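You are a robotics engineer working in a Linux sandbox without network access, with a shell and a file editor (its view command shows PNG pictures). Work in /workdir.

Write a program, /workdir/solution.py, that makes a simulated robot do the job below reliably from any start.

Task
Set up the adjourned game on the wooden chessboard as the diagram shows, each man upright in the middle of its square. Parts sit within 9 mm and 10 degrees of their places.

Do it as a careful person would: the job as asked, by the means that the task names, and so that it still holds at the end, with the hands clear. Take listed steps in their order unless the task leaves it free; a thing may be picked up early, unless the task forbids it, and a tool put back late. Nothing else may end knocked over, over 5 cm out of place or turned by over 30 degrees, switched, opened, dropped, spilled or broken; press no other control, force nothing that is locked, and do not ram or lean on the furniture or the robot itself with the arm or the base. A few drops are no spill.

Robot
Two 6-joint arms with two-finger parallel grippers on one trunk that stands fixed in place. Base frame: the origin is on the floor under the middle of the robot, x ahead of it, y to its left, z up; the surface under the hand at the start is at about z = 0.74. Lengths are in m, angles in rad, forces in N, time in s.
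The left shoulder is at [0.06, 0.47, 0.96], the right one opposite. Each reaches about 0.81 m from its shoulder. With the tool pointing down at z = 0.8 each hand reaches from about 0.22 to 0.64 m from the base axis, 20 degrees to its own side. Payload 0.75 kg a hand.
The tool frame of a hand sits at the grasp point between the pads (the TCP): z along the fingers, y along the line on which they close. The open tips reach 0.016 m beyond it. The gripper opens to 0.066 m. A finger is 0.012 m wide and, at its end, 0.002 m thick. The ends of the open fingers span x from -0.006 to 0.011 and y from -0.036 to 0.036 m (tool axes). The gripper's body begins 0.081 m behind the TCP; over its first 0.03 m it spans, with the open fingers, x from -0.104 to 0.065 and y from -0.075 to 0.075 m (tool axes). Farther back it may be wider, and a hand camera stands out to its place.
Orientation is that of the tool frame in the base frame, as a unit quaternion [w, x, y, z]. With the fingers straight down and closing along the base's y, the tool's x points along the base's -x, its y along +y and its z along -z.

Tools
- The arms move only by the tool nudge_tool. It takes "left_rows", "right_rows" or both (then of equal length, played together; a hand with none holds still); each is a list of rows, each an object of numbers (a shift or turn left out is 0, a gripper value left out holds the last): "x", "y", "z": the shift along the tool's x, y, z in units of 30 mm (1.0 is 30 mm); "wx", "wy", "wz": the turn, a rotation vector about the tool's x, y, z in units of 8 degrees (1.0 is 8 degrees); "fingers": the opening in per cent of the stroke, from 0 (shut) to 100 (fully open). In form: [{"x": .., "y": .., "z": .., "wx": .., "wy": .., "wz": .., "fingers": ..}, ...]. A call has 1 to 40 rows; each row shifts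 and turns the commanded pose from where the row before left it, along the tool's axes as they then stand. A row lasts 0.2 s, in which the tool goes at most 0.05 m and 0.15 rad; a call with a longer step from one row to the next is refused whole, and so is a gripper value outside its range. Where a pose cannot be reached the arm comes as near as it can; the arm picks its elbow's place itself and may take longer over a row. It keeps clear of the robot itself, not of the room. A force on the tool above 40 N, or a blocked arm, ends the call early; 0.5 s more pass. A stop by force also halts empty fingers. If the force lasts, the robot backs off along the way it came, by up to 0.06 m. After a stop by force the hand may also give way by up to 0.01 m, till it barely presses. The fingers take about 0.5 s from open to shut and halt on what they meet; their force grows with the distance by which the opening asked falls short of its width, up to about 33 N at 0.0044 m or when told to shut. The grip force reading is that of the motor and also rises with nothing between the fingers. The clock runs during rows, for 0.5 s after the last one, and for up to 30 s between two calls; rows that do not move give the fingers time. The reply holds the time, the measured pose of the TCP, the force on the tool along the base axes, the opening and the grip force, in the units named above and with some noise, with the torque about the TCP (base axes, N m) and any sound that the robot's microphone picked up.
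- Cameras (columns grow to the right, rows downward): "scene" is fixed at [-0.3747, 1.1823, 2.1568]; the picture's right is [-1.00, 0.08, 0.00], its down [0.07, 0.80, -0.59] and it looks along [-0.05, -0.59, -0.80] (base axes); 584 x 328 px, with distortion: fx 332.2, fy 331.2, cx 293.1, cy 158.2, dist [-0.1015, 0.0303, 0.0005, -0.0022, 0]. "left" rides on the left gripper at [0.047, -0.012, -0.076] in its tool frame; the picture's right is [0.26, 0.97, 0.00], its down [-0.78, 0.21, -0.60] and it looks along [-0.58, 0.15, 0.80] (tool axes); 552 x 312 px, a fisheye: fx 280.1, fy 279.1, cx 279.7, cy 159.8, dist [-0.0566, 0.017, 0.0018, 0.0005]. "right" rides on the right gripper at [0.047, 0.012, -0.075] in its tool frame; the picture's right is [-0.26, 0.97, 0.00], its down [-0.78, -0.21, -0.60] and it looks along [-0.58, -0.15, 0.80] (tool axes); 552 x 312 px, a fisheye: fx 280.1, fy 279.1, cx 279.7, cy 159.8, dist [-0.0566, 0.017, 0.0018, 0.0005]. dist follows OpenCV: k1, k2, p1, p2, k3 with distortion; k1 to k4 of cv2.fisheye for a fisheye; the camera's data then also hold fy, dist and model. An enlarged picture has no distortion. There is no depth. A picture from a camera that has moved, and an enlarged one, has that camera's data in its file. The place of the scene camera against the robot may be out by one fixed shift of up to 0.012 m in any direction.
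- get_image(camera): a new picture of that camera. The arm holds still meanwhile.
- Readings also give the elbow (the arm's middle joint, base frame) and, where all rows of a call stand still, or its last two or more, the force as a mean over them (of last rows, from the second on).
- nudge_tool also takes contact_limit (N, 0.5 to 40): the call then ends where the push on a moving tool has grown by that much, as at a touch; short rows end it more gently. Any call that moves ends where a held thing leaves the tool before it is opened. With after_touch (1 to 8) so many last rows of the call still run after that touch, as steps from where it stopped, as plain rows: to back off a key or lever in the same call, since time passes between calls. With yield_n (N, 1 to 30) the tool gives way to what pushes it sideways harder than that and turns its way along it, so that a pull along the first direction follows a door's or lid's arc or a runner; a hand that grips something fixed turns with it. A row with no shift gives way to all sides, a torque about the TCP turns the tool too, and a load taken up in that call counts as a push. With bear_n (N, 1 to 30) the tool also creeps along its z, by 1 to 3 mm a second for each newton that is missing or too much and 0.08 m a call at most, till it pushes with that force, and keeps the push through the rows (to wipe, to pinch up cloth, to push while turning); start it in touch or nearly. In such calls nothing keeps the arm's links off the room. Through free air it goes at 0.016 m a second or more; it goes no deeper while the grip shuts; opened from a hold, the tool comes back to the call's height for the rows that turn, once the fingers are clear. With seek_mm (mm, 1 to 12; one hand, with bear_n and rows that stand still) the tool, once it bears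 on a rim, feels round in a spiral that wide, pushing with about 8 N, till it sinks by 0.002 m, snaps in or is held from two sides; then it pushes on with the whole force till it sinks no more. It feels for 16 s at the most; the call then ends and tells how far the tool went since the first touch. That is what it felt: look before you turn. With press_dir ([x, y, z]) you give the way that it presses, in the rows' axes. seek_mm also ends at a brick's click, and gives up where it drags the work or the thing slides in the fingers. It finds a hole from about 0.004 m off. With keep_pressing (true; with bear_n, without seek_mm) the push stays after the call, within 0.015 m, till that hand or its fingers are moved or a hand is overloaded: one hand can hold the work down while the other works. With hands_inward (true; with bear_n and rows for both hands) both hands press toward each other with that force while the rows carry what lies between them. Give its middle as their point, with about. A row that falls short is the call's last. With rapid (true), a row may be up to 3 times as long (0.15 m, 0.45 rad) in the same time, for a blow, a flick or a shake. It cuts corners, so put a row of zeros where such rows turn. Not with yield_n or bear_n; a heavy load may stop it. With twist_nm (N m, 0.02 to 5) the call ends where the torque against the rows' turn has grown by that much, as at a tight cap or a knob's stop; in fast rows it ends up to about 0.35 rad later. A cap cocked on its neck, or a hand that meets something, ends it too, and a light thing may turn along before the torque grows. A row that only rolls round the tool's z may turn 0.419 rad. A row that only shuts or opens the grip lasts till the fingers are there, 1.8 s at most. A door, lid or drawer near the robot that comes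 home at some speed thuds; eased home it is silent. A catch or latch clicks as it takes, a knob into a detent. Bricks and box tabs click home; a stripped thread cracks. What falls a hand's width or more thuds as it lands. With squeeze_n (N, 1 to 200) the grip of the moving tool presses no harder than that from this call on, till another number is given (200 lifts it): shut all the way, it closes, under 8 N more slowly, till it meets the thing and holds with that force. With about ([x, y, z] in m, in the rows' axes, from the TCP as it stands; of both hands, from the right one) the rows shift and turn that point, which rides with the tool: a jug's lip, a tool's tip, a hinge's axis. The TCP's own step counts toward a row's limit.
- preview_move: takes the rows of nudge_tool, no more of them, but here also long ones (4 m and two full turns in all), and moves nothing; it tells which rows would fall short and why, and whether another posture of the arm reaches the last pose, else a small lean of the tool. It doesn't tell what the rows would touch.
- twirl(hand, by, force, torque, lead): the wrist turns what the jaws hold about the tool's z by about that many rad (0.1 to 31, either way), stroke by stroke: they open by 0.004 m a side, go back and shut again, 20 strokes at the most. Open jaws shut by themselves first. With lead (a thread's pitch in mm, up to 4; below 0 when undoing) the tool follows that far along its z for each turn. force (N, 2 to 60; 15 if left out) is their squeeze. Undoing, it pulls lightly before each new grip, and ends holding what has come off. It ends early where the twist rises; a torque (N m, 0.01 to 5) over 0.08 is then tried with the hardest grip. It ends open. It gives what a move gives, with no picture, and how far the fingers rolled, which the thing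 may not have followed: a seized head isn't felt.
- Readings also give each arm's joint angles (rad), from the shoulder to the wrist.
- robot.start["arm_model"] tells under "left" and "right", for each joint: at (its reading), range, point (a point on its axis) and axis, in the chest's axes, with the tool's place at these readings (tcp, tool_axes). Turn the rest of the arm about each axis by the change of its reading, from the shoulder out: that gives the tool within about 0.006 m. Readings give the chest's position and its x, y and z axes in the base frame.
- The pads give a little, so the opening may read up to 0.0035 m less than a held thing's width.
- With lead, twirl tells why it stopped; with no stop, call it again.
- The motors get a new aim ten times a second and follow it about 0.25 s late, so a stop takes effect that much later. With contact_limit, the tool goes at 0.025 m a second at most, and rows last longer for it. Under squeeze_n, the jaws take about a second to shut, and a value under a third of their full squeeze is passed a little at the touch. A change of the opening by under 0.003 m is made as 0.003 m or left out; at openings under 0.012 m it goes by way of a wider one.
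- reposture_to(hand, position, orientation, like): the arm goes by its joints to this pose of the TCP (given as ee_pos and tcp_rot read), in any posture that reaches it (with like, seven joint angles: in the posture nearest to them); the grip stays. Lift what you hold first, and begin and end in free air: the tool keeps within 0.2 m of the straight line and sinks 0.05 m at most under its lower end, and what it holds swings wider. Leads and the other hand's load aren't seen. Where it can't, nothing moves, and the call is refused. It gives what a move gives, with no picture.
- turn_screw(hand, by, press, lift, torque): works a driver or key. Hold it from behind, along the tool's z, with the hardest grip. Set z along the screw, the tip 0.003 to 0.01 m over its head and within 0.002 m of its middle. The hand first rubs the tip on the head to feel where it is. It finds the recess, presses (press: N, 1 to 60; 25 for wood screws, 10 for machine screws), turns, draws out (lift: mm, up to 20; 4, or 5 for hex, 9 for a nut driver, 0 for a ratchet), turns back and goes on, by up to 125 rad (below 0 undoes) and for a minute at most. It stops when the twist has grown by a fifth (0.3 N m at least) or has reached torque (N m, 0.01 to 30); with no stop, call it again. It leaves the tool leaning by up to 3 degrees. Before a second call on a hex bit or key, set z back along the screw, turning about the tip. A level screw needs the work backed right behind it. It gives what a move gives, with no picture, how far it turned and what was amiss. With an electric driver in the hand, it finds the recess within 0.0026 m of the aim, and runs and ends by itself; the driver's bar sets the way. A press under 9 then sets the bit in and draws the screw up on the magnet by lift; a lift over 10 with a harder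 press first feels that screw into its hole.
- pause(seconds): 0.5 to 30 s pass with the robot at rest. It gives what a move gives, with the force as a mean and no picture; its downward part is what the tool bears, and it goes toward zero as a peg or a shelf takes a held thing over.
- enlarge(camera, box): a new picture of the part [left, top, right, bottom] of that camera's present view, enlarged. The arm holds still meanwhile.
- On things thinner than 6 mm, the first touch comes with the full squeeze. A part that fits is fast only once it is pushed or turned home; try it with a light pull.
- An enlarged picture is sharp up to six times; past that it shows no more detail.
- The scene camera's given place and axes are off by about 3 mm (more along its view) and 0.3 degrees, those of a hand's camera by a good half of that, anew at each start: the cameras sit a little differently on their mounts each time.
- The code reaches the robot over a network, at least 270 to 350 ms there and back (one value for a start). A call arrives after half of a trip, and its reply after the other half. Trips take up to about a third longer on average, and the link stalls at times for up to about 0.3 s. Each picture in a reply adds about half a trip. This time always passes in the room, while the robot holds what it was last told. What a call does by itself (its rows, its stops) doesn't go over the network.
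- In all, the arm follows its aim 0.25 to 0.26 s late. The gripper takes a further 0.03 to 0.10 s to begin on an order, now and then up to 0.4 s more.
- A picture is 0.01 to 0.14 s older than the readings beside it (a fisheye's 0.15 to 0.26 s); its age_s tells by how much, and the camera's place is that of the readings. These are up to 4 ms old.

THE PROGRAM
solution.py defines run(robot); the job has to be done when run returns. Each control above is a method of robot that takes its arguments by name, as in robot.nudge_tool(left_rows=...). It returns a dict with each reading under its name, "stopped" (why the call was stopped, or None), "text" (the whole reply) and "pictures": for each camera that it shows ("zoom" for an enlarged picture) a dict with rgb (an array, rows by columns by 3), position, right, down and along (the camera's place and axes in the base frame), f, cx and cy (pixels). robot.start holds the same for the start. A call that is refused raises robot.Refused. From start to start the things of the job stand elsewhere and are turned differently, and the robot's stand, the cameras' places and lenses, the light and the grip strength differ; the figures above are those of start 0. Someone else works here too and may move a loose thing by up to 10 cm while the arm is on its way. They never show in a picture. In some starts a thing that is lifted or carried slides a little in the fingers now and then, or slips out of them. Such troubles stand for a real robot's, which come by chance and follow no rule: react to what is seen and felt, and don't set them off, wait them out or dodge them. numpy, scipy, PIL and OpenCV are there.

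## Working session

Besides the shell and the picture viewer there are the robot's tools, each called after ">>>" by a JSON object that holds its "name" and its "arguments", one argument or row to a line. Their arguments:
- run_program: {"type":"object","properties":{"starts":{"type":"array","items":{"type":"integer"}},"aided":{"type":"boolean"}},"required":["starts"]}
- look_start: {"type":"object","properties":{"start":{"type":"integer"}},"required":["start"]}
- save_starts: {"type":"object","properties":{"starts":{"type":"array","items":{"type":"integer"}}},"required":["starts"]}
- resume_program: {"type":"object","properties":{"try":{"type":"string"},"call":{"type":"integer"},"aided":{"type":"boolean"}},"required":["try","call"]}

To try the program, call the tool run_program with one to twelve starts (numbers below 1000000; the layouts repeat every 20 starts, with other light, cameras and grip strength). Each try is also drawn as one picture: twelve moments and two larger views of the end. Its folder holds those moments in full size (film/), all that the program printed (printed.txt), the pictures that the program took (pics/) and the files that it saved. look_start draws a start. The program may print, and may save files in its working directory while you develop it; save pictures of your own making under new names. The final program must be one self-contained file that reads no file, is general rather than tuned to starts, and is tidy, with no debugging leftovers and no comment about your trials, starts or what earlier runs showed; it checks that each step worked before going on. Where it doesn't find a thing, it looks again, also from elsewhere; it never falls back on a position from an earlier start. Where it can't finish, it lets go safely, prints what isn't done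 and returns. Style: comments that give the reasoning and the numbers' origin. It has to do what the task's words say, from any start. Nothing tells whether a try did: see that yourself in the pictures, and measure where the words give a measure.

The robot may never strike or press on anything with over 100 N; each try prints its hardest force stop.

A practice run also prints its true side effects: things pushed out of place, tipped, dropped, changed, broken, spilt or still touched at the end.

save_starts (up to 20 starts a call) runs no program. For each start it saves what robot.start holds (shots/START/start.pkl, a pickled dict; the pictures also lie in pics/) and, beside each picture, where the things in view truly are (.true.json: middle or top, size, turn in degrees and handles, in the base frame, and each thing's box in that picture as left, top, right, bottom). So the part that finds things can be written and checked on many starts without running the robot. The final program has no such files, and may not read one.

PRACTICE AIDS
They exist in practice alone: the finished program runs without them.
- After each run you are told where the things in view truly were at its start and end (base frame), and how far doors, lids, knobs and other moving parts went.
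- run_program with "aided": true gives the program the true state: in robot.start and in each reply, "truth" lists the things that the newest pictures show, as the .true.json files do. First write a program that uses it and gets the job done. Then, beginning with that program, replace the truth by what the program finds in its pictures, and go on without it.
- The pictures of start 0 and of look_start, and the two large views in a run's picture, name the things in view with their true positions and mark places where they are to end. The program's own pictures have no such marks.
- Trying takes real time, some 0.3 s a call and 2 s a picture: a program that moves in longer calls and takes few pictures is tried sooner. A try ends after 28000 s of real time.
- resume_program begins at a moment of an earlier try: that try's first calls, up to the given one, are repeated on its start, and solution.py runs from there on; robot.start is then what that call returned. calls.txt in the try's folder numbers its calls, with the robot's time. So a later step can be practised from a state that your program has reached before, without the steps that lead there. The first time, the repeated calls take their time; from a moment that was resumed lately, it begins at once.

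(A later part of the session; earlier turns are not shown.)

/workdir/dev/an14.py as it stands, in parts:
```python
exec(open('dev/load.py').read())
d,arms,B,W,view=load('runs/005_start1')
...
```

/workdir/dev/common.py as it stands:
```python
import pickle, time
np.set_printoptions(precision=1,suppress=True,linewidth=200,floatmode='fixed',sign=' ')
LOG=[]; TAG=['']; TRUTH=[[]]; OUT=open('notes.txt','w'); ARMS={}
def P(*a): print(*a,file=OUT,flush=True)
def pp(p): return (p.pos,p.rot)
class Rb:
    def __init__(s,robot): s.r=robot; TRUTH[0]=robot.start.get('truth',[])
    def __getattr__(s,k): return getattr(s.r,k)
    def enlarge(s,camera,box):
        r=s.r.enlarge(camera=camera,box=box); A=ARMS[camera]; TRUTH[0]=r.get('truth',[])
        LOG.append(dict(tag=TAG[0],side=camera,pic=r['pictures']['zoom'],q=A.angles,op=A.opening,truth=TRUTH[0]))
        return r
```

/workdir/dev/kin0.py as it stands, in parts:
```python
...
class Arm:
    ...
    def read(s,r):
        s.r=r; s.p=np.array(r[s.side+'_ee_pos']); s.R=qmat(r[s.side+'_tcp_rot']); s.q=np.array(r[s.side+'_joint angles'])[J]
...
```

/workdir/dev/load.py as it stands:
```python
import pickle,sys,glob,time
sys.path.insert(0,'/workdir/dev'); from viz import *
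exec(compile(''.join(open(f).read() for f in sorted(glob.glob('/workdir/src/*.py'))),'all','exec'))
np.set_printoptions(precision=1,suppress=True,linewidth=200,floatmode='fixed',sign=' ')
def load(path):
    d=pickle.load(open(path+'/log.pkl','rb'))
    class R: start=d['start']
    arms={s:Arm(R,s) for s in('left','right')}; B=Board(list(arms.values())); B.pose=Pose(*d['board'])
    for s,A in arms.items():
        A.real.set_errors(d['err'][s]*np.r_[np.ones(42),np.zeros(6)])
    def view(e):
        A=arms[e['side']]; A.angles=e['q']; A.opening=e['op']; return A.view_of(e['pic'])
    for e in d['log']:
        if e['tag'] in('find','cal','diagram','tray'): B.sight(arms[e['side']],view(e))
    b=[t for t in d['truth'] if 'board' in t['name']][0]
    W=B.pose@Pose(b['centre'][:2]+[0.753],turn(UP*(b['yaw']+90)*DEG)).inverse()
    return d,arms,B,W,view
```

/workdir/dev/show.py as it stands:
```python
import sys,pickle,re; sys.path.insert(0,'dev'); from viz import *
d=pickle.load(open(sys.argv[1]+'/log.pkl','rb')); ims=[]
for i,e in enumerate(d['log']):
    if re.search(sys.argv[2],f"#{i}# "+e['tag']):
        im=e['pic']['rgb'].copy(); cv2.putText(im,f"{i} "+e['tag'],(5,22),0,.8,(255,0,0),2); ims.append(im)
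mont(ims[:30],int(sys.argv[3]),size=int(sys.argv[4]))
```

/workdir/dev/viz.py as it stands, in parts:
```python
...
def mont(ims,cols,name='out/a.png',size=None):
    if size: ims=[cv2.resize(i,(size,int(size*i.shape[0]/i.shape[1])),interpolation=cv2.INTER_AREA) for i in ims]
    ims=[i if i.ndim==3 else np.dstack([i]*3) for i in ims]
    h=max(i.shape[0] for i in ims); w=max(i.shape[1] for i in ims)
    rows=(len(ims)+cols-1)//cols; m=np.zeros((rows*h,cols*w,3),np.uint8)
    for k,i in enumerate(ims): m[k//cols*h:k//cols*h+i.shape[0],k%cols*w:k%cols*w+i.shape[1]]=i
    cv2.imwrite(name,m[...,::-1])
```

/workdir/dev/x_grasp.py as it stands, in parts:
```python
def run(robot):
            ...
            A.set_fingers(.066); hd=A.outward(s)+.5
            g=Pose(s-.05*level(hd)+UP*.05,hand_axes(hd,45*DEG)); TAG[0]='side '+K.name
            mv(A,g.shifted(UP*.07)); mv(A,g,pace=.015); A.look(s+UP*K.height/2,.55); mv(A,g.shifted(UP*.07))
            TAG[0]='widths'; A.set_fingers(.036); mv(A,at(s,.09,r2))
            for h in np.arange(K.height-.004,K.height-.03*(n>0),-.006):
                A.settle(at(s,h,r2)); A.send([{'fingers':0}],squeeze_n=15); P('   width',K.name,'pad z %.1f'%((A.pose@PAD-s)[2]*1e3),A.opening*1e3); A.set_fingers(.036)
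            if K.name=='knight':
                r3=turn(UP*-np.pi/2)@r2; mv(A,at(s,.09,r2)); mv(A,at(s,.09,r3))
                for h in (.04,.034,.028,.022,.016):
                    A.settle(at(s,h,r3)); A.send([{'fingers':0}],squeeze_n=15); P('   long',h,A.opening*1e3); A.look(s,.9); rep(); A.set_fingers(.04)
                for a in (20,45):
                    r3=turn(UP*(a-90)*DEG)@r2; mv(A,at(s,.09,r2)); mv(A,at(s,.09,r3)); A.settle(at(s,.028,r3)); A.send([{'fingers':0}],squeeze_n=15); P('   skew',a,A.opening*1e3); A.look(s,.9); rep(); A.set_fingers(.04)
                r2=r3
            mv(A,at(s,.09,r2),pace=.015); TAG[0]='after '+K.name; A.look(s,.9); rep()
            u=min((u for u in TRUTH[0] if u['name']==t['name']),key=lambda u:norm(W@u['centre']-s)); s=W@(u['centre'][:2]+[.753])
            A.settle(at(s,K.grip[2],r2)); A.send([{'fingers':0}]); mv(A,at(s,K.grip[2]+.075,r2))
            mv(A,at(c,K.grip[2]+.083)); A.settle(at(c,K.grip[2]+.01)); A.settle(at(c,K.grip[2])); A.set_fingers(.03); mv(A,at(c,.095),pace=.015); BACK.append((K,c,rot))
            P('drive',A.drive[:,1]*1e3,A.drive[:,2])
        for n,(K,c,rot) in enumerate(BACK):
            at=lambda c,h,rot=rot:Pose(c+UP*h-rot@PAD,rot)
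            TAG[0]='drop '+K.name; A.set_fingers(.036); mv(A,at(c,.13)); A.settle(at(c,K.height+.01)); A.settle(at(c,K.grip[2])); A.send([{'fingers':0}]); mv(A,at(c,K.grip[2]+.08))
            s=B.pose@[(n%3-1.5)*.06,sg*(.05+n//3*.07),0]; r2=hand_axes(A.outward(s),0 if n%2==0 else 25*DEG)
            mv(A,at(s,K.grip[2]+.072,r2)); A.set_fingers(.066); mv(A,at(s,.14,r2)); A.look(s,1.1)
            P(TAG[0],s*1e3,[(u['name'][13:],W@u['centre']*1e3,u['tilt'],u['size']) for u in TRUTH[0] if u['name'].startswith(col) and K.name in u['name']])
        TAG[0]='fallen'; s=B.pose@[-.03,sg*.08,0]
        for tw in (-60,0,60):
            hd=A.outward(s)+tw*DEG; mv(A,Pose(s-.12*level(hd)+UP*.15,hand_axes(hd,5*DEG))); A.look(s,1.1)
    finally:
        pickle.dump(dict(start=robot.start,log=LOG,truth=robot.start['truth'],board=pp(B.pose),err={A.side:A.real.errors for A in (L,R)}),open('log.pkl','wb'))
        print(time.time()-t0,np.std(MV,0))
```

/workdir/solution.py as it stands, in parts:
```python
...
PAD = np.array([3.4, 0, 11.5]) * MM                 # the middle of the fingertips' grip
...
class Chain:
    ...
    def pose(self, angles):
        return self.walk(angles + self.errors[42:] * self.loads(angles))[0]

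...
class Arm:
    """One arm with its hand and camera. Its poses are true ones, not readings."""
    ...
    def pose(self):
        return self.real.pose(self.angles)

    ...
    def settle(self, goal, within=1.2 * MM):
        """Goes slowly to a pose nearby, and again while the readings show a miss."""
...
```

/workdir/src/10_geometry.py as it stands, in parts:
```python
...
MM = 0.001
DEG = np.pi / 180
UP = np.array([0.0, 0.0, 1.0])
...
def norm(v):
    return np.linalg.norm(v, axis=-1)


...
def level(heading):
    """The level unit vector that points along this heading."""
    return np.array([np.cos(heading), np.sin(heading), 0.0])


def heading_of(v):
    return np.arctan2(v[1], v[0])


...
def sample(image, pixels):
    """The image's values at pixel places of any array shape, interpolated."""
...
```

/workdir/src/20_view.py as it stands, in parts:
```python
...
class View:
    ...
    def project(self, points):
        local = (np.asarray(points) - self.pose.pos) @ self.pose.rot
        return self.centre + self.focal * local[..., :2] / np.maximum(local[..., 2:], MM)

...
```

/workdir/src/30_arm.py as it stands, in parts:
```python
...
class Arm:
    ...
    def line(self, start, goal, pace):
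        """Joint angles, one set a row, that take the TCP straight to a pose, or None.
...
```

```bash
cd /workdir && grep -v -e settle -e miss runs/009_start1/notes.txt | sed -n '14,200p' | awk '/width/{printf "%s:%s ",$5,$6; next}{print}' | cut -c1-260; echo; tail -22 runs/009_start14/notes.txt;  python3 dev/show.py runs/009_start1 'side|fallen|over|drop (b|kn|p)' 6 330
```

```text
53.9:14.7 48.0:14.6 42.5:14.6 37.2:15.299999999999999 29.0:15.299999999999999     after queen [  4.3   1.0  74.4] 0 84.0 [0.753, 0.811] 0.0363
drive [ 29.0  20.8  26.5  21.7  26.3  29.0] [ 0.8  1.1  1.2  1.4  1.3  1.4]
rook closed 0.0172 15.3
    shut rook [ 3.3 -0.6 23.9] 0 -68.0 [0.745, 0.785] 0.0172
    held rook [ 3.1 -0.5 24.3] 0 -69.0 [0.824, 0.864] 0.0172
    over rook [ 2.1 -0.7 24.4] 0 -86.0 [0.766, 0.806] 0.0172
    placed rook [ 4.4 -0.2 76.6] 0 -86.0 [0.753, 0.792] 0.0363
34.1:17.2 29.4:17.4 25.2:17.1 18.7:15.0 12.3:13.700000000000001     after rook [ 3.5 -0.1 82.1] 0 -87.0 [0.753, 0.792] 0.0357
drive [ 29.0  21.8  26.1  21.1  23.1  29.0] [ 0.8  1.1  1.2  1.5  1.6  1.3]
bishop closed 0.012 13.0
    shut bishop [ 1.1 -0.0 21.8] 0 -137.0 [0.745, 0.795] 0.012
    held bishop [ 1.4 -0.9 21.7] 0 -137.0 [0.826, 0.876] 0.012
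    over bishop [-0.2 -0.0 21.4] 0 -164.0 [0.766, 0.816] 0.012
    placed bishop [-1.0 -1.5 73.3] 0 -164.0 [0.753, 0.803] 0.0361
45.2:4.1000000000000005 40.6:11.9 34.1:12.0 27.4:12.0 21.8:11.9     after bishop [  0.4   0.1  77.7] 0 -163.0 [0.753, 0.803] 0.0358
drive [ 29.0  21.8  25.3  26.8  23.8  29.0] [ 0.8  1.0  1.2  1.6  1.8  1.3]
knight closed 0.009 19.1
    shut knight [  3.7   0.4  18.6] 0 45.0 [0.745, 0.79] 0.009
    held knight [  4.4   0.8  18.7] 0 45.0 [0.826, 0.87] 0.009
    over knight [  4.0   0.1  19.3] 1 39.0 [0.764, 0.809] 0.009
    placed knight [  3.4   1.1  75.3] 0 39.0 [0.753, 0.797] 0.036
39.1:8.7 34.7:8.5 28.9:9.0 21.9:9.0 16.5:8.7    long 0.04 0.0
36.8]:1    long 0.034 0.0
36.4]:0    long 0.028 0.0
30.5]:100    long 0.022 0.0
25.3]:100    long 0.016 0.0
17.3]:100    skew 20 0.0
30.5]:101    skew 45 0.0
30.6]:101     after knight [  9.5  29.5  94.2] 101 -34.0 [0.745, 0.779] 0.04
drive [ 29.0  22.4  20.1  31.4  23.6  29.0] [ 0.8  1.0  1.2  1.6  1.7  1.2]
pawn closed 0.0112 13.9
    shut pawn [ 2.3 -0.6 21.9] 0 -151.0 [0.745, 0.78] 0.0112
    held pawn [ 2.4 -0.1 21.3] 0 -151.0 [0.825, 0.859] 0.0112
    over pawn [ 1.4 -0.4 20.9] 0 179.0 [0.765, 0.8] 0.0112
    placed pawn [  1.3   0.0  79.8] 0 178.0 [0.753, 0.787] 0.0363
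30.7:11.2 24.2:11.2 20.7:11.2 15.3:11.2 11.7:12.200000000000001     after pawn [-1.2 -0.6 86.6] 0 -160.0 [0.753, 0.787] 0.0356
drive [ 29.0  23.0  18.9  23.0  26.4  29.0] [ 0.8  1.0  1.2  1.6  1.7  1.2]
drop king [ 319.4   30.5  756.1] [('king', array([ 319.1,   30.7,  789.1]), 0, [0.027, 0.027, 0.066])]
drop queen [ 379.4   31.4  756.1] [('queen', array([ 390.7,   13.3,  785.1]), 0, [0.026, 0.026, 0.058])]
drop rook [ 439.4   32.3  756.1] [('rook', array([ 437.2,   34.4,  776.1]), 0, [0.024, 0.024, 0.04])]
drop bishop [ 318.3  100.5  756.1] [('bishop', array([ 353.4,   50.0,  765.1]), 98, [0.024, 0.024, 0.05])]
drop knight [ 378.3  101.4  756.1] [('knight', array([ 387.8,   69.3,  765.1]), 101, [0.024, 0.024, 0.044])]
drop pawn [ 438.3  102.3  756.1] [('pawn', array([ 410.0,  227.9,  765.1]), 0, [0.021, 0.021, 0.034]), ('pawn', array([ 519.2,  238.8,  765.1]), 0, [0.021, 0.021, 0.034]), ('pawn', array([ 486.6,   54.4,  765.1]), 98, [0.021, 0.021, 0.034])]

    after king [  4.7   1.1  67.1] 0 -134.0 [0.753, 0.819] 0.0376
drive [ 29.0  31.8  13.0  25.3  31.9  29.0] [ 0.9  1.0  1.0  1.2  1.2  1.1]
    settle [ 2.5 -1.0  0.0]
    settle [ 1.1 -1.3 -0.7]
    settle [ 0.6  0.2 -0.6]
    settle [-1.8 -0.1 -0.7]
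    settle [-0.4  1.0 -0.5]
    settle [ 2.0  0.7 -0.3]
    settle [-0.6 -0.2  0.2]
queen closed 0.0146 0.0
    shut queen [  2.5   1.0  29.7] 0 17.0 [0.745, 0.804] 0.0146
    held queen [  3.0   0.8  29.9] 1 17.0 [0.823, 0.882] 0.0146
    settle [ 0.6 -0.7 -0.3]
    over queen [  4.8   0.9  29.2] 1 58.0 [0.764, 0.823] 0.0146
    settle [ 1.1 -0.9  0.3]
    settle [ 1.5 -0.8  0.4]
    settle [ 0.8 -1.1  0.4]
    settle [ 1.2 -0.8  0.3]
    placed queen [ 5.0 -0.4 69.5] 0 58.0 [0.753, 0.811] 0.0358
   width queen pad z 54.4 14.6
   width queen pad z 48.1 14.6
   width queen pad z 42.1 14.0
```

View /workdir/out/a.png

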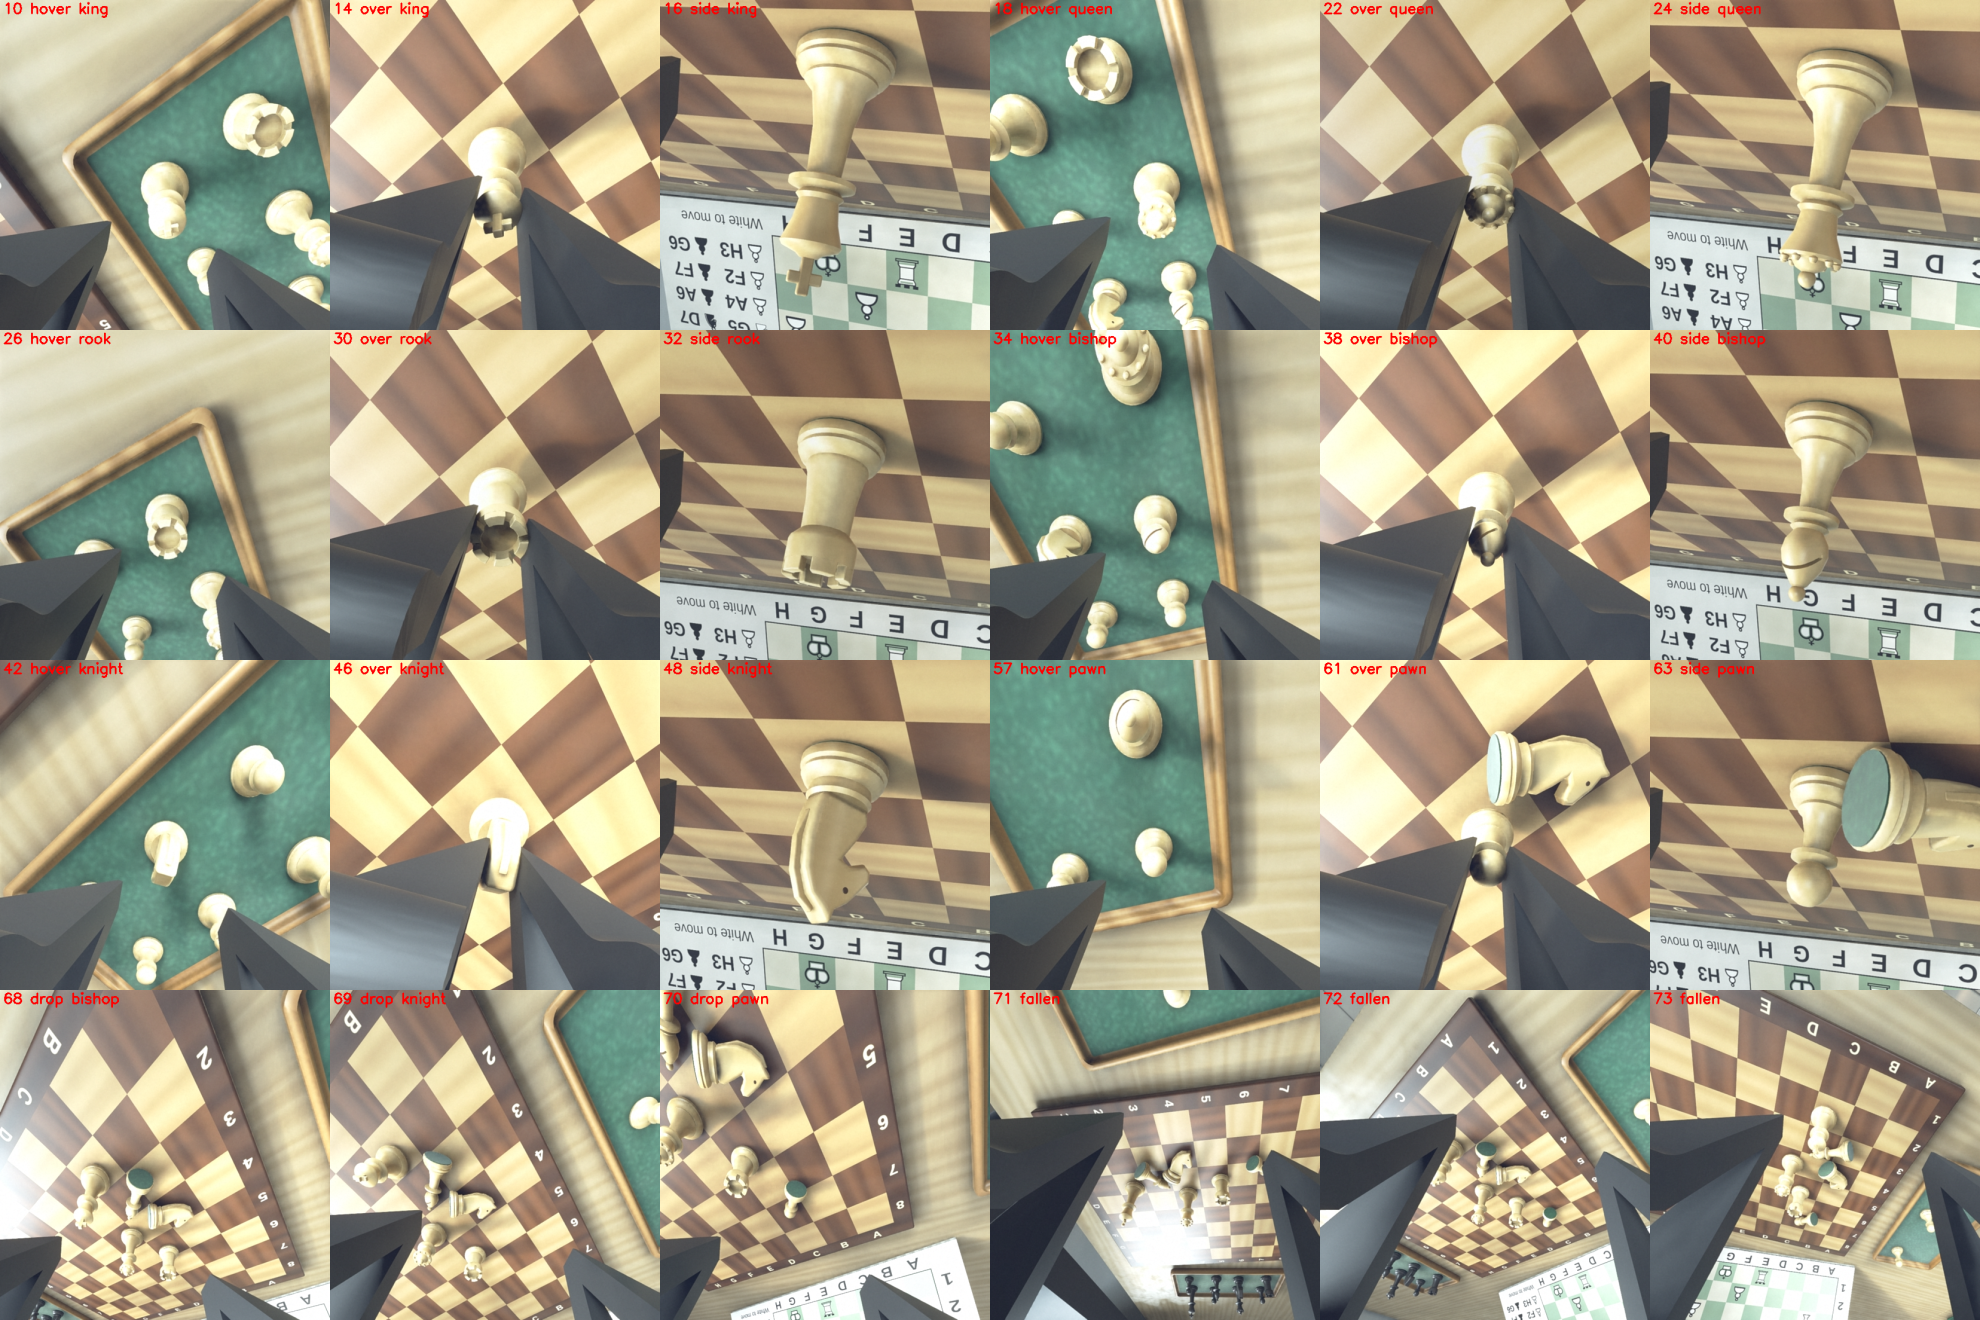

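```bash
cd /workdir && tail -14 runs/009_start14/calls.txt | cut -c1-330; ls runs/009_start14 runs/009_start14/film
```

```text
101 188.4 s nudge_tool
102 189.9 s nudge_tool
103 192.1 s nudge_tool
104 193.5 s nudge_tool
105 195.0 s nudge_tool
106 196.5 s nudge_tool
107 198.0 s nudge_tool
108 199.6 s nudge_tool
109 201.3 s nudge_tool
110 202.6 s nudge_tool
111 204.1 s nudge_tool
112 205.7 s nudge_tool
113 207.3 s nudge_tool
114 208.9 s nudge_tool
runs/009_start14:
calls.txt
film
film.png
log.pkl
notes.txt
pics
printed.txt
solution.py

runs/009_start14/film:
00_0s.png
01_22s.png
02_35s.png
03_55s.png
04_68s.png
05_87s.png
06_103s.png
07_121s.png
08_137s.png
09_161s.png
10_179s.png
11_209s.png
```

View /workdir/runs/009_start14/film.png

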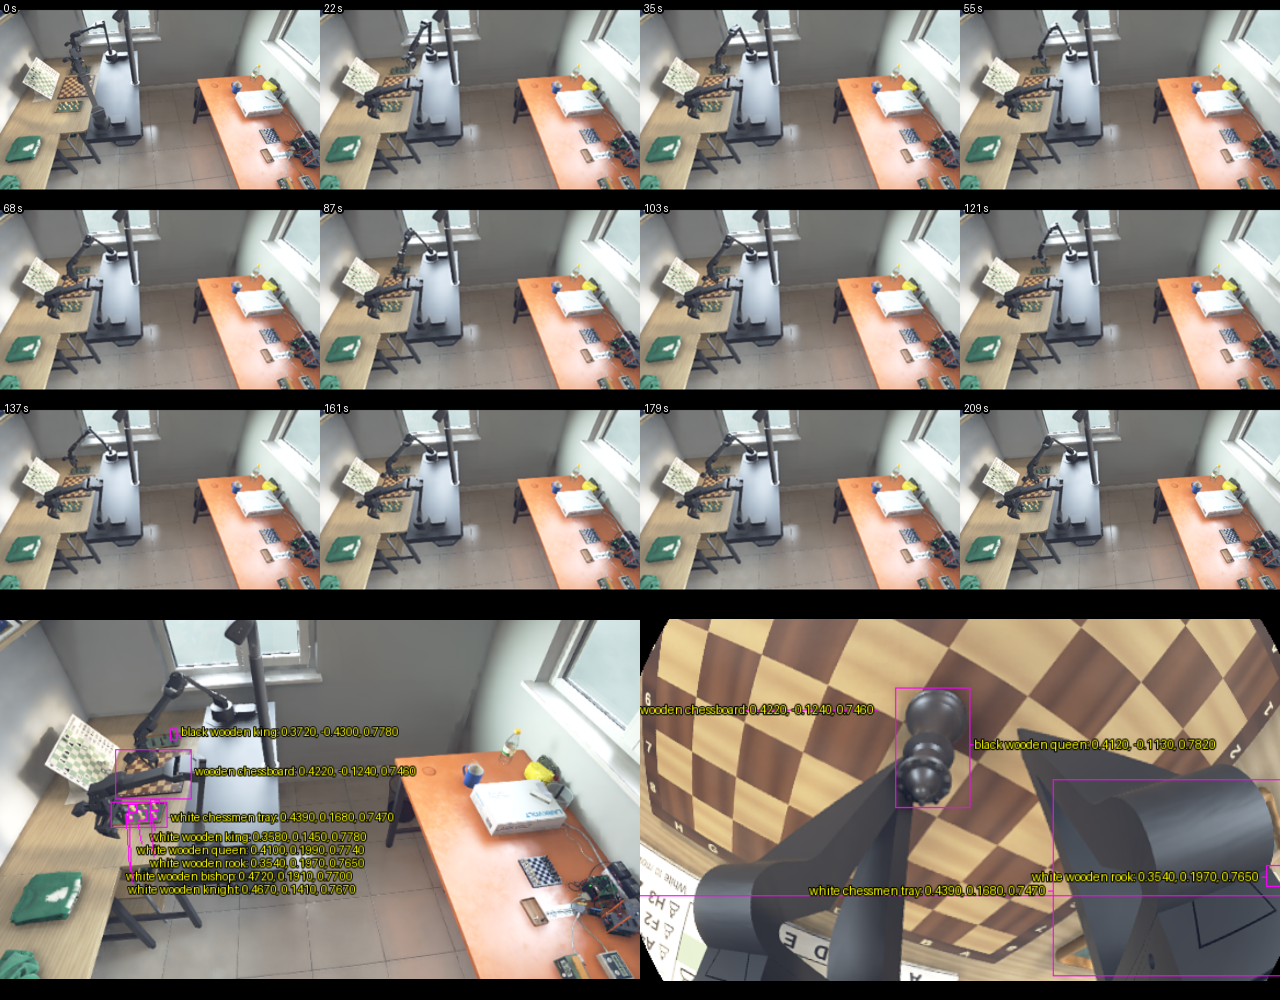

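```bash
cd /workdir && cat >> dev/common.py <<'E'
    def nudge_tool(s,**k):
        r=s.r.nudge_tool(**k); side='left' if 'left_rows' in k else 'right'
        CALLS.append(dict(tag=TAG[0],side=side,k=k,text=r['text'],t=r['t'],stopped=r['stopped'],op=r[side+'_opening'],force=r[side+'_contact_force'],grip=r[side+'_grip_force'],npic=len(LOG)))
        if r['stopped']: P('STOPPED',r['t'],r['stopped'])
        return r
CALLS=[]
_follow=Arm.follow
def _f(s,*legs,**k):
    q0=s.angles
    try: _follow(s,*legs,**k)
    finally:
        full=[q0]+[q for l in legs for q in l]
        CALLS[-1].update(q0=q0,goal=full[-1],last=full[-1]-full[-2],q=s.angles,drive=s.drive.copy(),miss=s.pose@PAD-s.real.pose(full[-1])@PAD)
Arm.follow=_f
E
python3 - <<'E'
p='/workdir/dev/x_grasp.py'; s=open(p).read()
s=s.replace("log=LOG,","log=LOG,calls=CALLS,").replace("(.04,.034,.028,.022,.016)","(.016,.022,.028)")
s=s.replace("A.settle(at(s,h,r3))","A.settle(at(s,.055,r3)); A.settle(at(s,h,r3))").replace("A.settle(at(s,.028,r3))","A.settle(at(s,.055,r3)); A.settle(at(s,.028,r3))")
open(p,'w').write(s)
E
cat src/*.py dev/common.py dev/x_grasp.py > solution.py; python3 -m py_compile solution.py
```

```text
(no output)
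```

>>> {"name": "run_program", "arguments": {
  "starts": [14,3],
  "aided": true
}}

```text
start 14: the program crashed; ended at 206 s after 111 calls; force stops 0; side effects: game black queen5 is still touched; picture: runs/010_start14/film.png
truly, at the start (base frame, m): wooden chessboard middle [0.422, -0.124, 0.746], turned -90.0 degrees; white wooden king middle [0.358, 0.145, 0.778], turned -111.0 degrees; white wooden queen middle [0.41, 0.199, 0.774], turned 111.0 degrees; white wooden rook middle [0.354, 0.197, 0.765], turned -78.0 degrees; white wooden bishop middle [0.472, 0.191, 0.77], turned -146.0 degrees; white wooden knight middle [0.467, 0.141, 0.767], turned 35.0 degrees; white wooden pawn middle [0.413, 0.141, 0.762], turned 113.0 degrees; white wooden pawn middle [0.523, 0.137, 0.762], turned -143.0 degrees; white wooden pawn middle [0.522, 0.188, 0.762], turned -160.0 degrees; black wooden king middle [0.371, -0.43, 0.778], turned -174.0 degrees; black wooden queen middle [0.48, -0.426, 0.774], turned 17.0 degrees; black wooden rook middle [0.537, -0.371, 0.765], turned -125.0 degrees; black wooden bishop middle [0.426, -0.375, 0.77], turned -131.0 degrees; black wooden knight middle [0.476, -0.377, 0.767], turned 90.0 degrees; black wooden pawn middle [0.423, -0.433, 0.762], turned -88.0 degrees; black wooden pawn middle [0.534, -0.425, 0.762], turned -150.0 degrees
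truly, at the end (base frame, m): wooden chessboard middle [0.422, -0.124, 0.746], turned -90.0 degrees; white wooden king middle [0.358, 0.145, 0.778], turned -111.0 degrees; white wooden queen middle [0.41, 0.199, 0.774], turned 111.0 degrees; white wooden rook middle [0.354, 0.197, 0.765], turned -78.0 degrees; white wooden bishop middle [0.472, 0.191, 0.77], turned -146.0 degrees; white wooden knight middle [0.467, 0.141, 0.767], turned 35.0 degrees; white wooden pawn middle [0.413, 0.141, 0.762], turned 113.0 degrees; white wooden pawn middle [0.523, 0.137, 0.762], turned -143.0 degrees; white wooden pawn middle [0.522, 0.188, 0.762], turned -160.0 degrees; black wooden king middle [0.374, -0.429, 0.778], turned 173.0 degrees; black wooden queen middle [0.395, -0.097, 0.782], turned 61.0 degrees; black wooden bishop middle [0.426, -0.375, 0.77], turned -131.0 degrees; black wooden knight middle [0.476, -0.377, 0.767], turned 90.0 degrees; black wooden pawn middle [0.423, -0.433, 0.762], turned -88.0 degrees; black wooden pawn middle [0.365, -0.381, 0.762], turned 171.0 degrees; white chessmen tray middle [0.439, 0.168, 0.747], turned -92.0 degrees
191.0725016593933 [ 1.2  1.2  1.5]
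Traceback (most recent call last):
  File "solution.py", line 797, in run
    A.settle(at(s,h,r2)); A.send([{'fingers':0}],squeeze_n=15); P('   width',K.name,'pad z %.1f'%((A.pose@PAD-s)[2]*1e3),A.opening*1e3); A.set_fingers(.036)
    ~~~~~~~~^^^^^^^^^^^^
  File "solution.py", line 565, in settle
    raise Trouble(f"the {self.side} hand stays short of {goal.pos.round(3)}")
<run_path>.Trouble: the right hand stays short of [ 0.4 -0.1  0.8]

start 3: the program ran to its end; ended at 865 s after 477 calls; force stops 0; side effects: none; picture: runs/010_start3/film.png
truly, at the start (base frame, m): wooden chessboard middle [0.35, -0.103, 0.746], turned -91.0 degrees; white wooden king middle [0.298, 0.152, 0.778], turned -113.0 degrees; white wooden queen middle [0.352, 0.205, 0.774], turned 109.0 degrees; white wooden rook middle [0.295, 0.204, 0.765], turned -79.0 degrees; white wooden bishop middle [0.413, 0.194, 0.77], turned -148.0 degrees; white wooden knight middle [0.406, 0.144, 0.767], turned 33.0 degrees; white wooden pawn middle [0.352, 0.146, 0.762], turned 111.0 degrees; white wooden pawn middle [0.462, 0.138, 0.762], turned -144.0 degrees; white wooden pawn middle [0.463, 0.19, 0.762], turned -162.0 degrees; black wooden king middle [0.333, -0.443, 0.778], turned -178.0 degrees; black wooden queen middle [0.442, -0.447, 0.774], turned 13.0 degrees; black wooden rook middle [0.502, -0.395, 0.765], turned -129.0 degrees; black wooden bishop middle [0.392, -0.392, 0.77], turned -135.0 degrees; black wooden knight middle [0.441, -0.397, 0.767], turned 86.0 degrees; black wooden pawn middle [0.385, -0.449, 0.762], turned -92.0 degrees; black wooden pawn middle [0.496, -0.449, 0.762], turned -154.0 degrees
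truly, at the end (base frame, m): wooden chessboard middle [0.35, -0.103, 0.746], turned -91.0 degrees; white wooden king middle [0.298, 0.152, 0.778], turned -113.0 degrees; white wooden queen middle [0.352, 0.205, 0.774], turned 109.0 degrees; white wooden rook middle [0.295, 0.204, 0.765], turned -79.0 degrees; white wooden bishop middle [0.413, 0.194, 0.77], turned -148.0 degrees; white wooden knight middle [0.406, 0.144, 0.767], turned 33.0 degrees; white wooden pawn middle [0.352, 0.146, 0.762], turned 111.0 degrees; white wooden pawn middle [0.462, 0.138, 0.762], turned -144.0 degrees; white wooden pawn middle [0.463, 0.19, 0.762], turned -162.0 degrees; black wooden king middle [0.258, -0.153, 0.786], turned -126.0 degrees; black wooden queen middle [0.334, -0.135, 0.782], turned 66.0 degrees; black wooden rook middle [0.376, -0.155, 0.773], turned -90.0 degrees; black wooden bishop middle [0.298, -0.17, 0.762], turned -27.0 degrees; black wooden knight middle [0.317, -0.223, 0.775], turned 45.0 degrees; black wooden pawn middle [0.385, -0.449, 0.762], turned -92.0 degrees; black wooden pawn middle [0.422, -0.187, 0.762], turned -26.0 degrees
759.2561948299408 [ 1.0  0.9  1.0]
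```

```bash
cd /workdir && cat > dev/calls.py <<'E'
import pickle,sys,numpy as np,re
np.set_printoptions(precision=1,suppress=True,linewidth=250,floatmode='fixed',sign=' ')
d=pickle.load(open(sys.argv[1]+'/log.pkl','rb')); C=d['calls']
f=lambda a:' '.join('%5.1f'%x for x in np.asarray(a)*1e3)
for i,c in list(enumerate(C))[int(sys.argv[2]):int(sys.argv[3]) if len(sys.argv)>3 else None]:
    ex=[l for l in c['text'].split('\n') if not re.match('(t:|left_|right_|chest|truth)',l)]
    if 'goal' in c: print(i,c['t'],c['side'][0],c['tag'][:16],'step',f(c['last']),'| err',f(c['q']-c['goal']),'| mm',f(c['miss']),c['op'],c['force'],str(ex)[:200] if ex else '')
    else: print(i,c['t'],c['side'][0],c['tag'][:16],str(c['k'])[:80],c['op'],c['grip'],str(ex)[:200] if ex else '')
E
python3 dev/calls.py runs/010_start14 -14; grep -E 'long|skew|widths|closed|drive|drop' runs/010_start3/notes.txt | cut -c1-200
```

```text
72 185.2 r widths step  -0.8  12.7   2.3   2.5 -14.5  -2.2 | err   0.7  -1.6   5.8  -0.9   0.7   2.0 | mm  -1.5  -1.3  -0.7 0.0358 [-1.4, -1.6, -0.7] ["right joints allow a turn about the tool's z of: [2.967, -2.967]"]
73 186.7 r widths step  -0.7   1.6  -5.8   0.9  -0.7  -2.0 | err   1.0  -2.3   2.2  -0.5   0.5   0.4 | mm  -0.7  -0.1   0.5 0.0358 [-3.1, -4.2, -1.0] ["right joints allow a turn about the tool's z of: [2.967, -2.967]"]
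74 188.9 r widths {'right_rows': [{'fingers': 0}], 'squeeze_n': 15} 0.0146 12.8 ["right joints allow a turn about the tool's z of: [2.967, -2.967]"]
75 190.2 r widths {'right_rows': [{'fingers': 54.54545454545454}]} 0.0358 0.0 ["right joints allow a turn about the tool's z of: [2.967, -2.967]"]
76 191.7 r widths step  -1.0  11.9   4.0   0.6 -14.9  -0.5 | err  -2.6  -1.2   3.0  -0.5  -2.5  -3.5 | mm   0.8  -1.2  -0.2 0.0358 [1.4, 0.9, 0.4] ["right joints allow a turn about the tool's z of: [2.967, -2.967]"]
77 193.3 r widths step   2.6   1.2  -3.0   0.5   2.5   3.5 | err  -1.5   6.3  -5.6  -2.3   7.0   5.0 | mm   0.5  -1.2  -1.6 0.0358 [-1.0, -1.6, -1.9] ["right joints allow a turn about the tool's z of: [2.967, -2.967]"]
78 194.8 r widths step   1.5  -6.3   5.6   2.3  -7.0  -5.0 | err  -1.2   2.2  -2.8  -4.6  -6.9  -3.5 | mm   2.5   0.5  -0.4 0.0358 [3.0, 1.4, -1.4] ["right joints allow a turn about the tool's z of: [2.967, -2.967]"]
79 196.3 r widths step   1.2  -2.2   2.8   4.6   6.9   3.5 | err  -1.1   2.1  -3.5   2.5  -3.4  -1.9 | mm   1.2   1.1  -0.1 0.0358 [3.5, 3.2, -0.5] ["right joints allow a turn about the tool's z of: [2.967, -2.967]"]
80 198.3 r widths {'right_rows': [{'fingers': 0}], 'squeeze_n': 15} 0.0132 14.0 ["right joints allow a turn about the tool's z of: [2.967, -2.967]"]
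81 199.6 r widths {'right_rows': [{'fingers': 54.54545454545454}]} 0.0362 0.0 ["right joints allow a turn about the tool's z of: [2.967, -2.967]"]
82 201.1 r widths step   1.4   8.4   5.8   0.3 -10.7   3.2 | err  -0.4  -9.6  -3.2   1.5  -0.3   2.1 | mm   1.9   2.1   5.6 0.0362 [1.5, 2.0, 6.6] ["right joints allow a turn about the tool's z of: [2.967, -2.967]"]
83 202.6 r widths step   0.4   9.6   3.2  -1.5   0.3  -2.1 | err  -0.6  -8.8  -3.6   0.9   2.1   0.0 | mm   1.7   1.6   5.3 0.0362 [-0.3, 0.2, 6.1] ["right joints allow a turn about the tool's z of: [2.967, -2.967]"]
84 204.1 r widths step   0.6   8.8   3.6  -0.9  -2.1  -0.0 | err   0.6  -9.8  -2.1  -1.1  -0.7   0.1 | mm   1.6   1.9   5.4 0.0361 [2.5, 2.1, 7.4] ["right joints allow a turn about the tool's z of: [2.967, -2.967]"]
85 206.0 r widths step  -0.6   9.8   2.1   1.1   0.7  -0.1 | err  -1.0  -9.9  -1.7   1.5   1.7   0.4 | mm   1.5   1.3   5.4 0.0362 [0.1, 0.7, 2.9] ["right joints allow a turn about the tool's z of: [2.967, -2.967]"]
king closed 0.0144 0.2
drive [ 29.0  22.7  28.5  16.9  25.0  29.0] [ 1.0  1.1  1.4  2.2  1.3  1.5]
queen closed 0.0148 0.2
drive [ 29.0  23.4  30.2  13.9  26.7  29.0] [ 1.0  1.1  1.3  1.9  1.3  1.4]
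rook closed 0.0173 0.1
drive [ 29.0  23.7  31.2  17.1  30.5  29.0] [ 1.0  1.0  1.3  1.9  1.4  1.3]
bishop closed 0.0122 0.0
drive [ 29.0  23.5  30.7  16.3  29.9  29.0] [ 1.0  1.0  1.3  1.8  1.5  1.2]
knight closed 0.009 0.0
   long 0.016 18.4
    widths [ 2.4 -0.7  4.6] 3 145.0 [0.753, 0.799] 0.0184
   long 0.022 20.5
    widths [ 2.2 -0.7 11.1] 0 145.0 [0.753, 0.798] 0.0205
   long 0.028 21.6
    widths [ 3.3 -1.1 17.2] 0 145.0 [0.753, 0.798] 0.0216
   skew 20 23.400000000000002
    widths [ 2.1 -1.2 17.6] 0 145.0 [0.753, 0.798] 0.0234
   skew 45 9.0
    widths [-4.2 -0.6 18.1] 1 101.0 [0.753, 0.798] 0.009
drive [ 29.0  24.1  27.1  14.5  32.4  29.0] [ 1.0  1.0  1.3  1.9  1.6  1.2]
pawn closed 0.0112 0.0
drive [ 29.0  24.4  25.5  18.3  33.5  29.0] [ 1.0  1.0  1.3  1.9  1.7  1.2]
drop king [ 255.0 -150.4  753.8] [('king', array([ 253.8, -152.0,  786.8]), 0, [0.027, 0.027, 0.066])]
drop queen [ 315.0 -152.1  753.8] [('queen', array([ 330.0, -134.8,  782.8]), 0, [0.026, 0.026, 0.058])]
drop rook [ 375.0 -153.8  753.8] [('rook', array([ 371.8, -155.3,  773.8]), 0, [0.024, 0.024, 0.04])]
drop bishop [ 253.0 -220.4  753.8] [('bishop', array([ 293.7, -169.4,  762.8]), 98, [0.024, 0.024, 0.05])]
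drop knight [ 313.0 -222.1  753.8] [('knight', array([ 312.1, -222.6,  775.8]), 0, [0.024, 0.024, 0.044])]
drop pawn [ 373.0 -223.8  753.8] [('pawn', array([ 377.6, -449.3,  762.8]), 0, [0.021, 0.021, 0.034]), ('pawn', array([ 417.5, -187.8,  762.8]), 98, [0.021, 0.021, 0.034])]
```

```bash
cd /workdir && cat > dev/an15.py <<'E'
exec(open('dev/load.py').read())
def grid(im,x0,y0,sc,step):
    im=np.ascontiguousarray(im.clip(0,255).astype(np.uint8)); o=im.copy()
    for v in range(-200,200,step):
        c=(255,0,0) if v%(2*step)==0 else (0,255,255)
        x=int(round((v-x0)*sc)); y=int(round((y0-v)*sc)); cv2.line(o,(x,0),(x,2000),c,1); cv2.line(o,(0,y),(2000,y),c,1)
    im=cv2.addWeighted(im,.75,o,.25,0)
    for v in range(-200,200,2*step):
        cv2.putText(im,str(v),(int((v-x0)*sc),12),0,.4,(255,0,0)); cv2.putText(im,str(v),(0,int((y0-v)*sc)),0,.4,(255,0,0))
    return im
d,arms,B,W,view=load('runs/010_start3'); ims=[]
for e in d['log']:
    if e['tag'].startswith('side'):
        v=view(e); t=min((t for t in e['truth'] if t['name']=='black wooden'+e['tag'][4:]),key=lambda t:norm(t['centre']-v.pose.pos))
        c=W@(t['centre'][:2]+[0.753]); h=heading_of(c-v.pose.pos); print(e['tag'],np.degrees(h),t['yaw'],(v.pose.pos-c)*1e3)
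        u=level(h-np.pi/2) if 'knight' not in e['tag'] else level(t['yaw']*DEG)
        z,x=np.mgrid[68:-6:-1/11,-15:15:1/11]; ims.append(grid(sample(v.rgb,v.project(c+x[...,None]*MM*u+z[...,None]*MM*UP)),-15,68,11,2))
mont(ims,6)
E
python3 dev/an15.py
```

```text
side king 77.24110023980153 -129.0 [ -30.4 -134.1   71.8]
side queen 77.40262209835204 66.0 [ -31.0 -138.9   71.6]
side rook 77.37441181718452 -82.0 [ -30.7 -137.1   71.4]
side bishop 77.97060473988786 -93.0 [ -28.7 -134.8   71.3]
side knight 78.84421533067817 145.0 [ -26.6 -134.6   72.4]
side pawn 77.16329896012392 -103.0 [ -31.0 -136.0   71.5]
```

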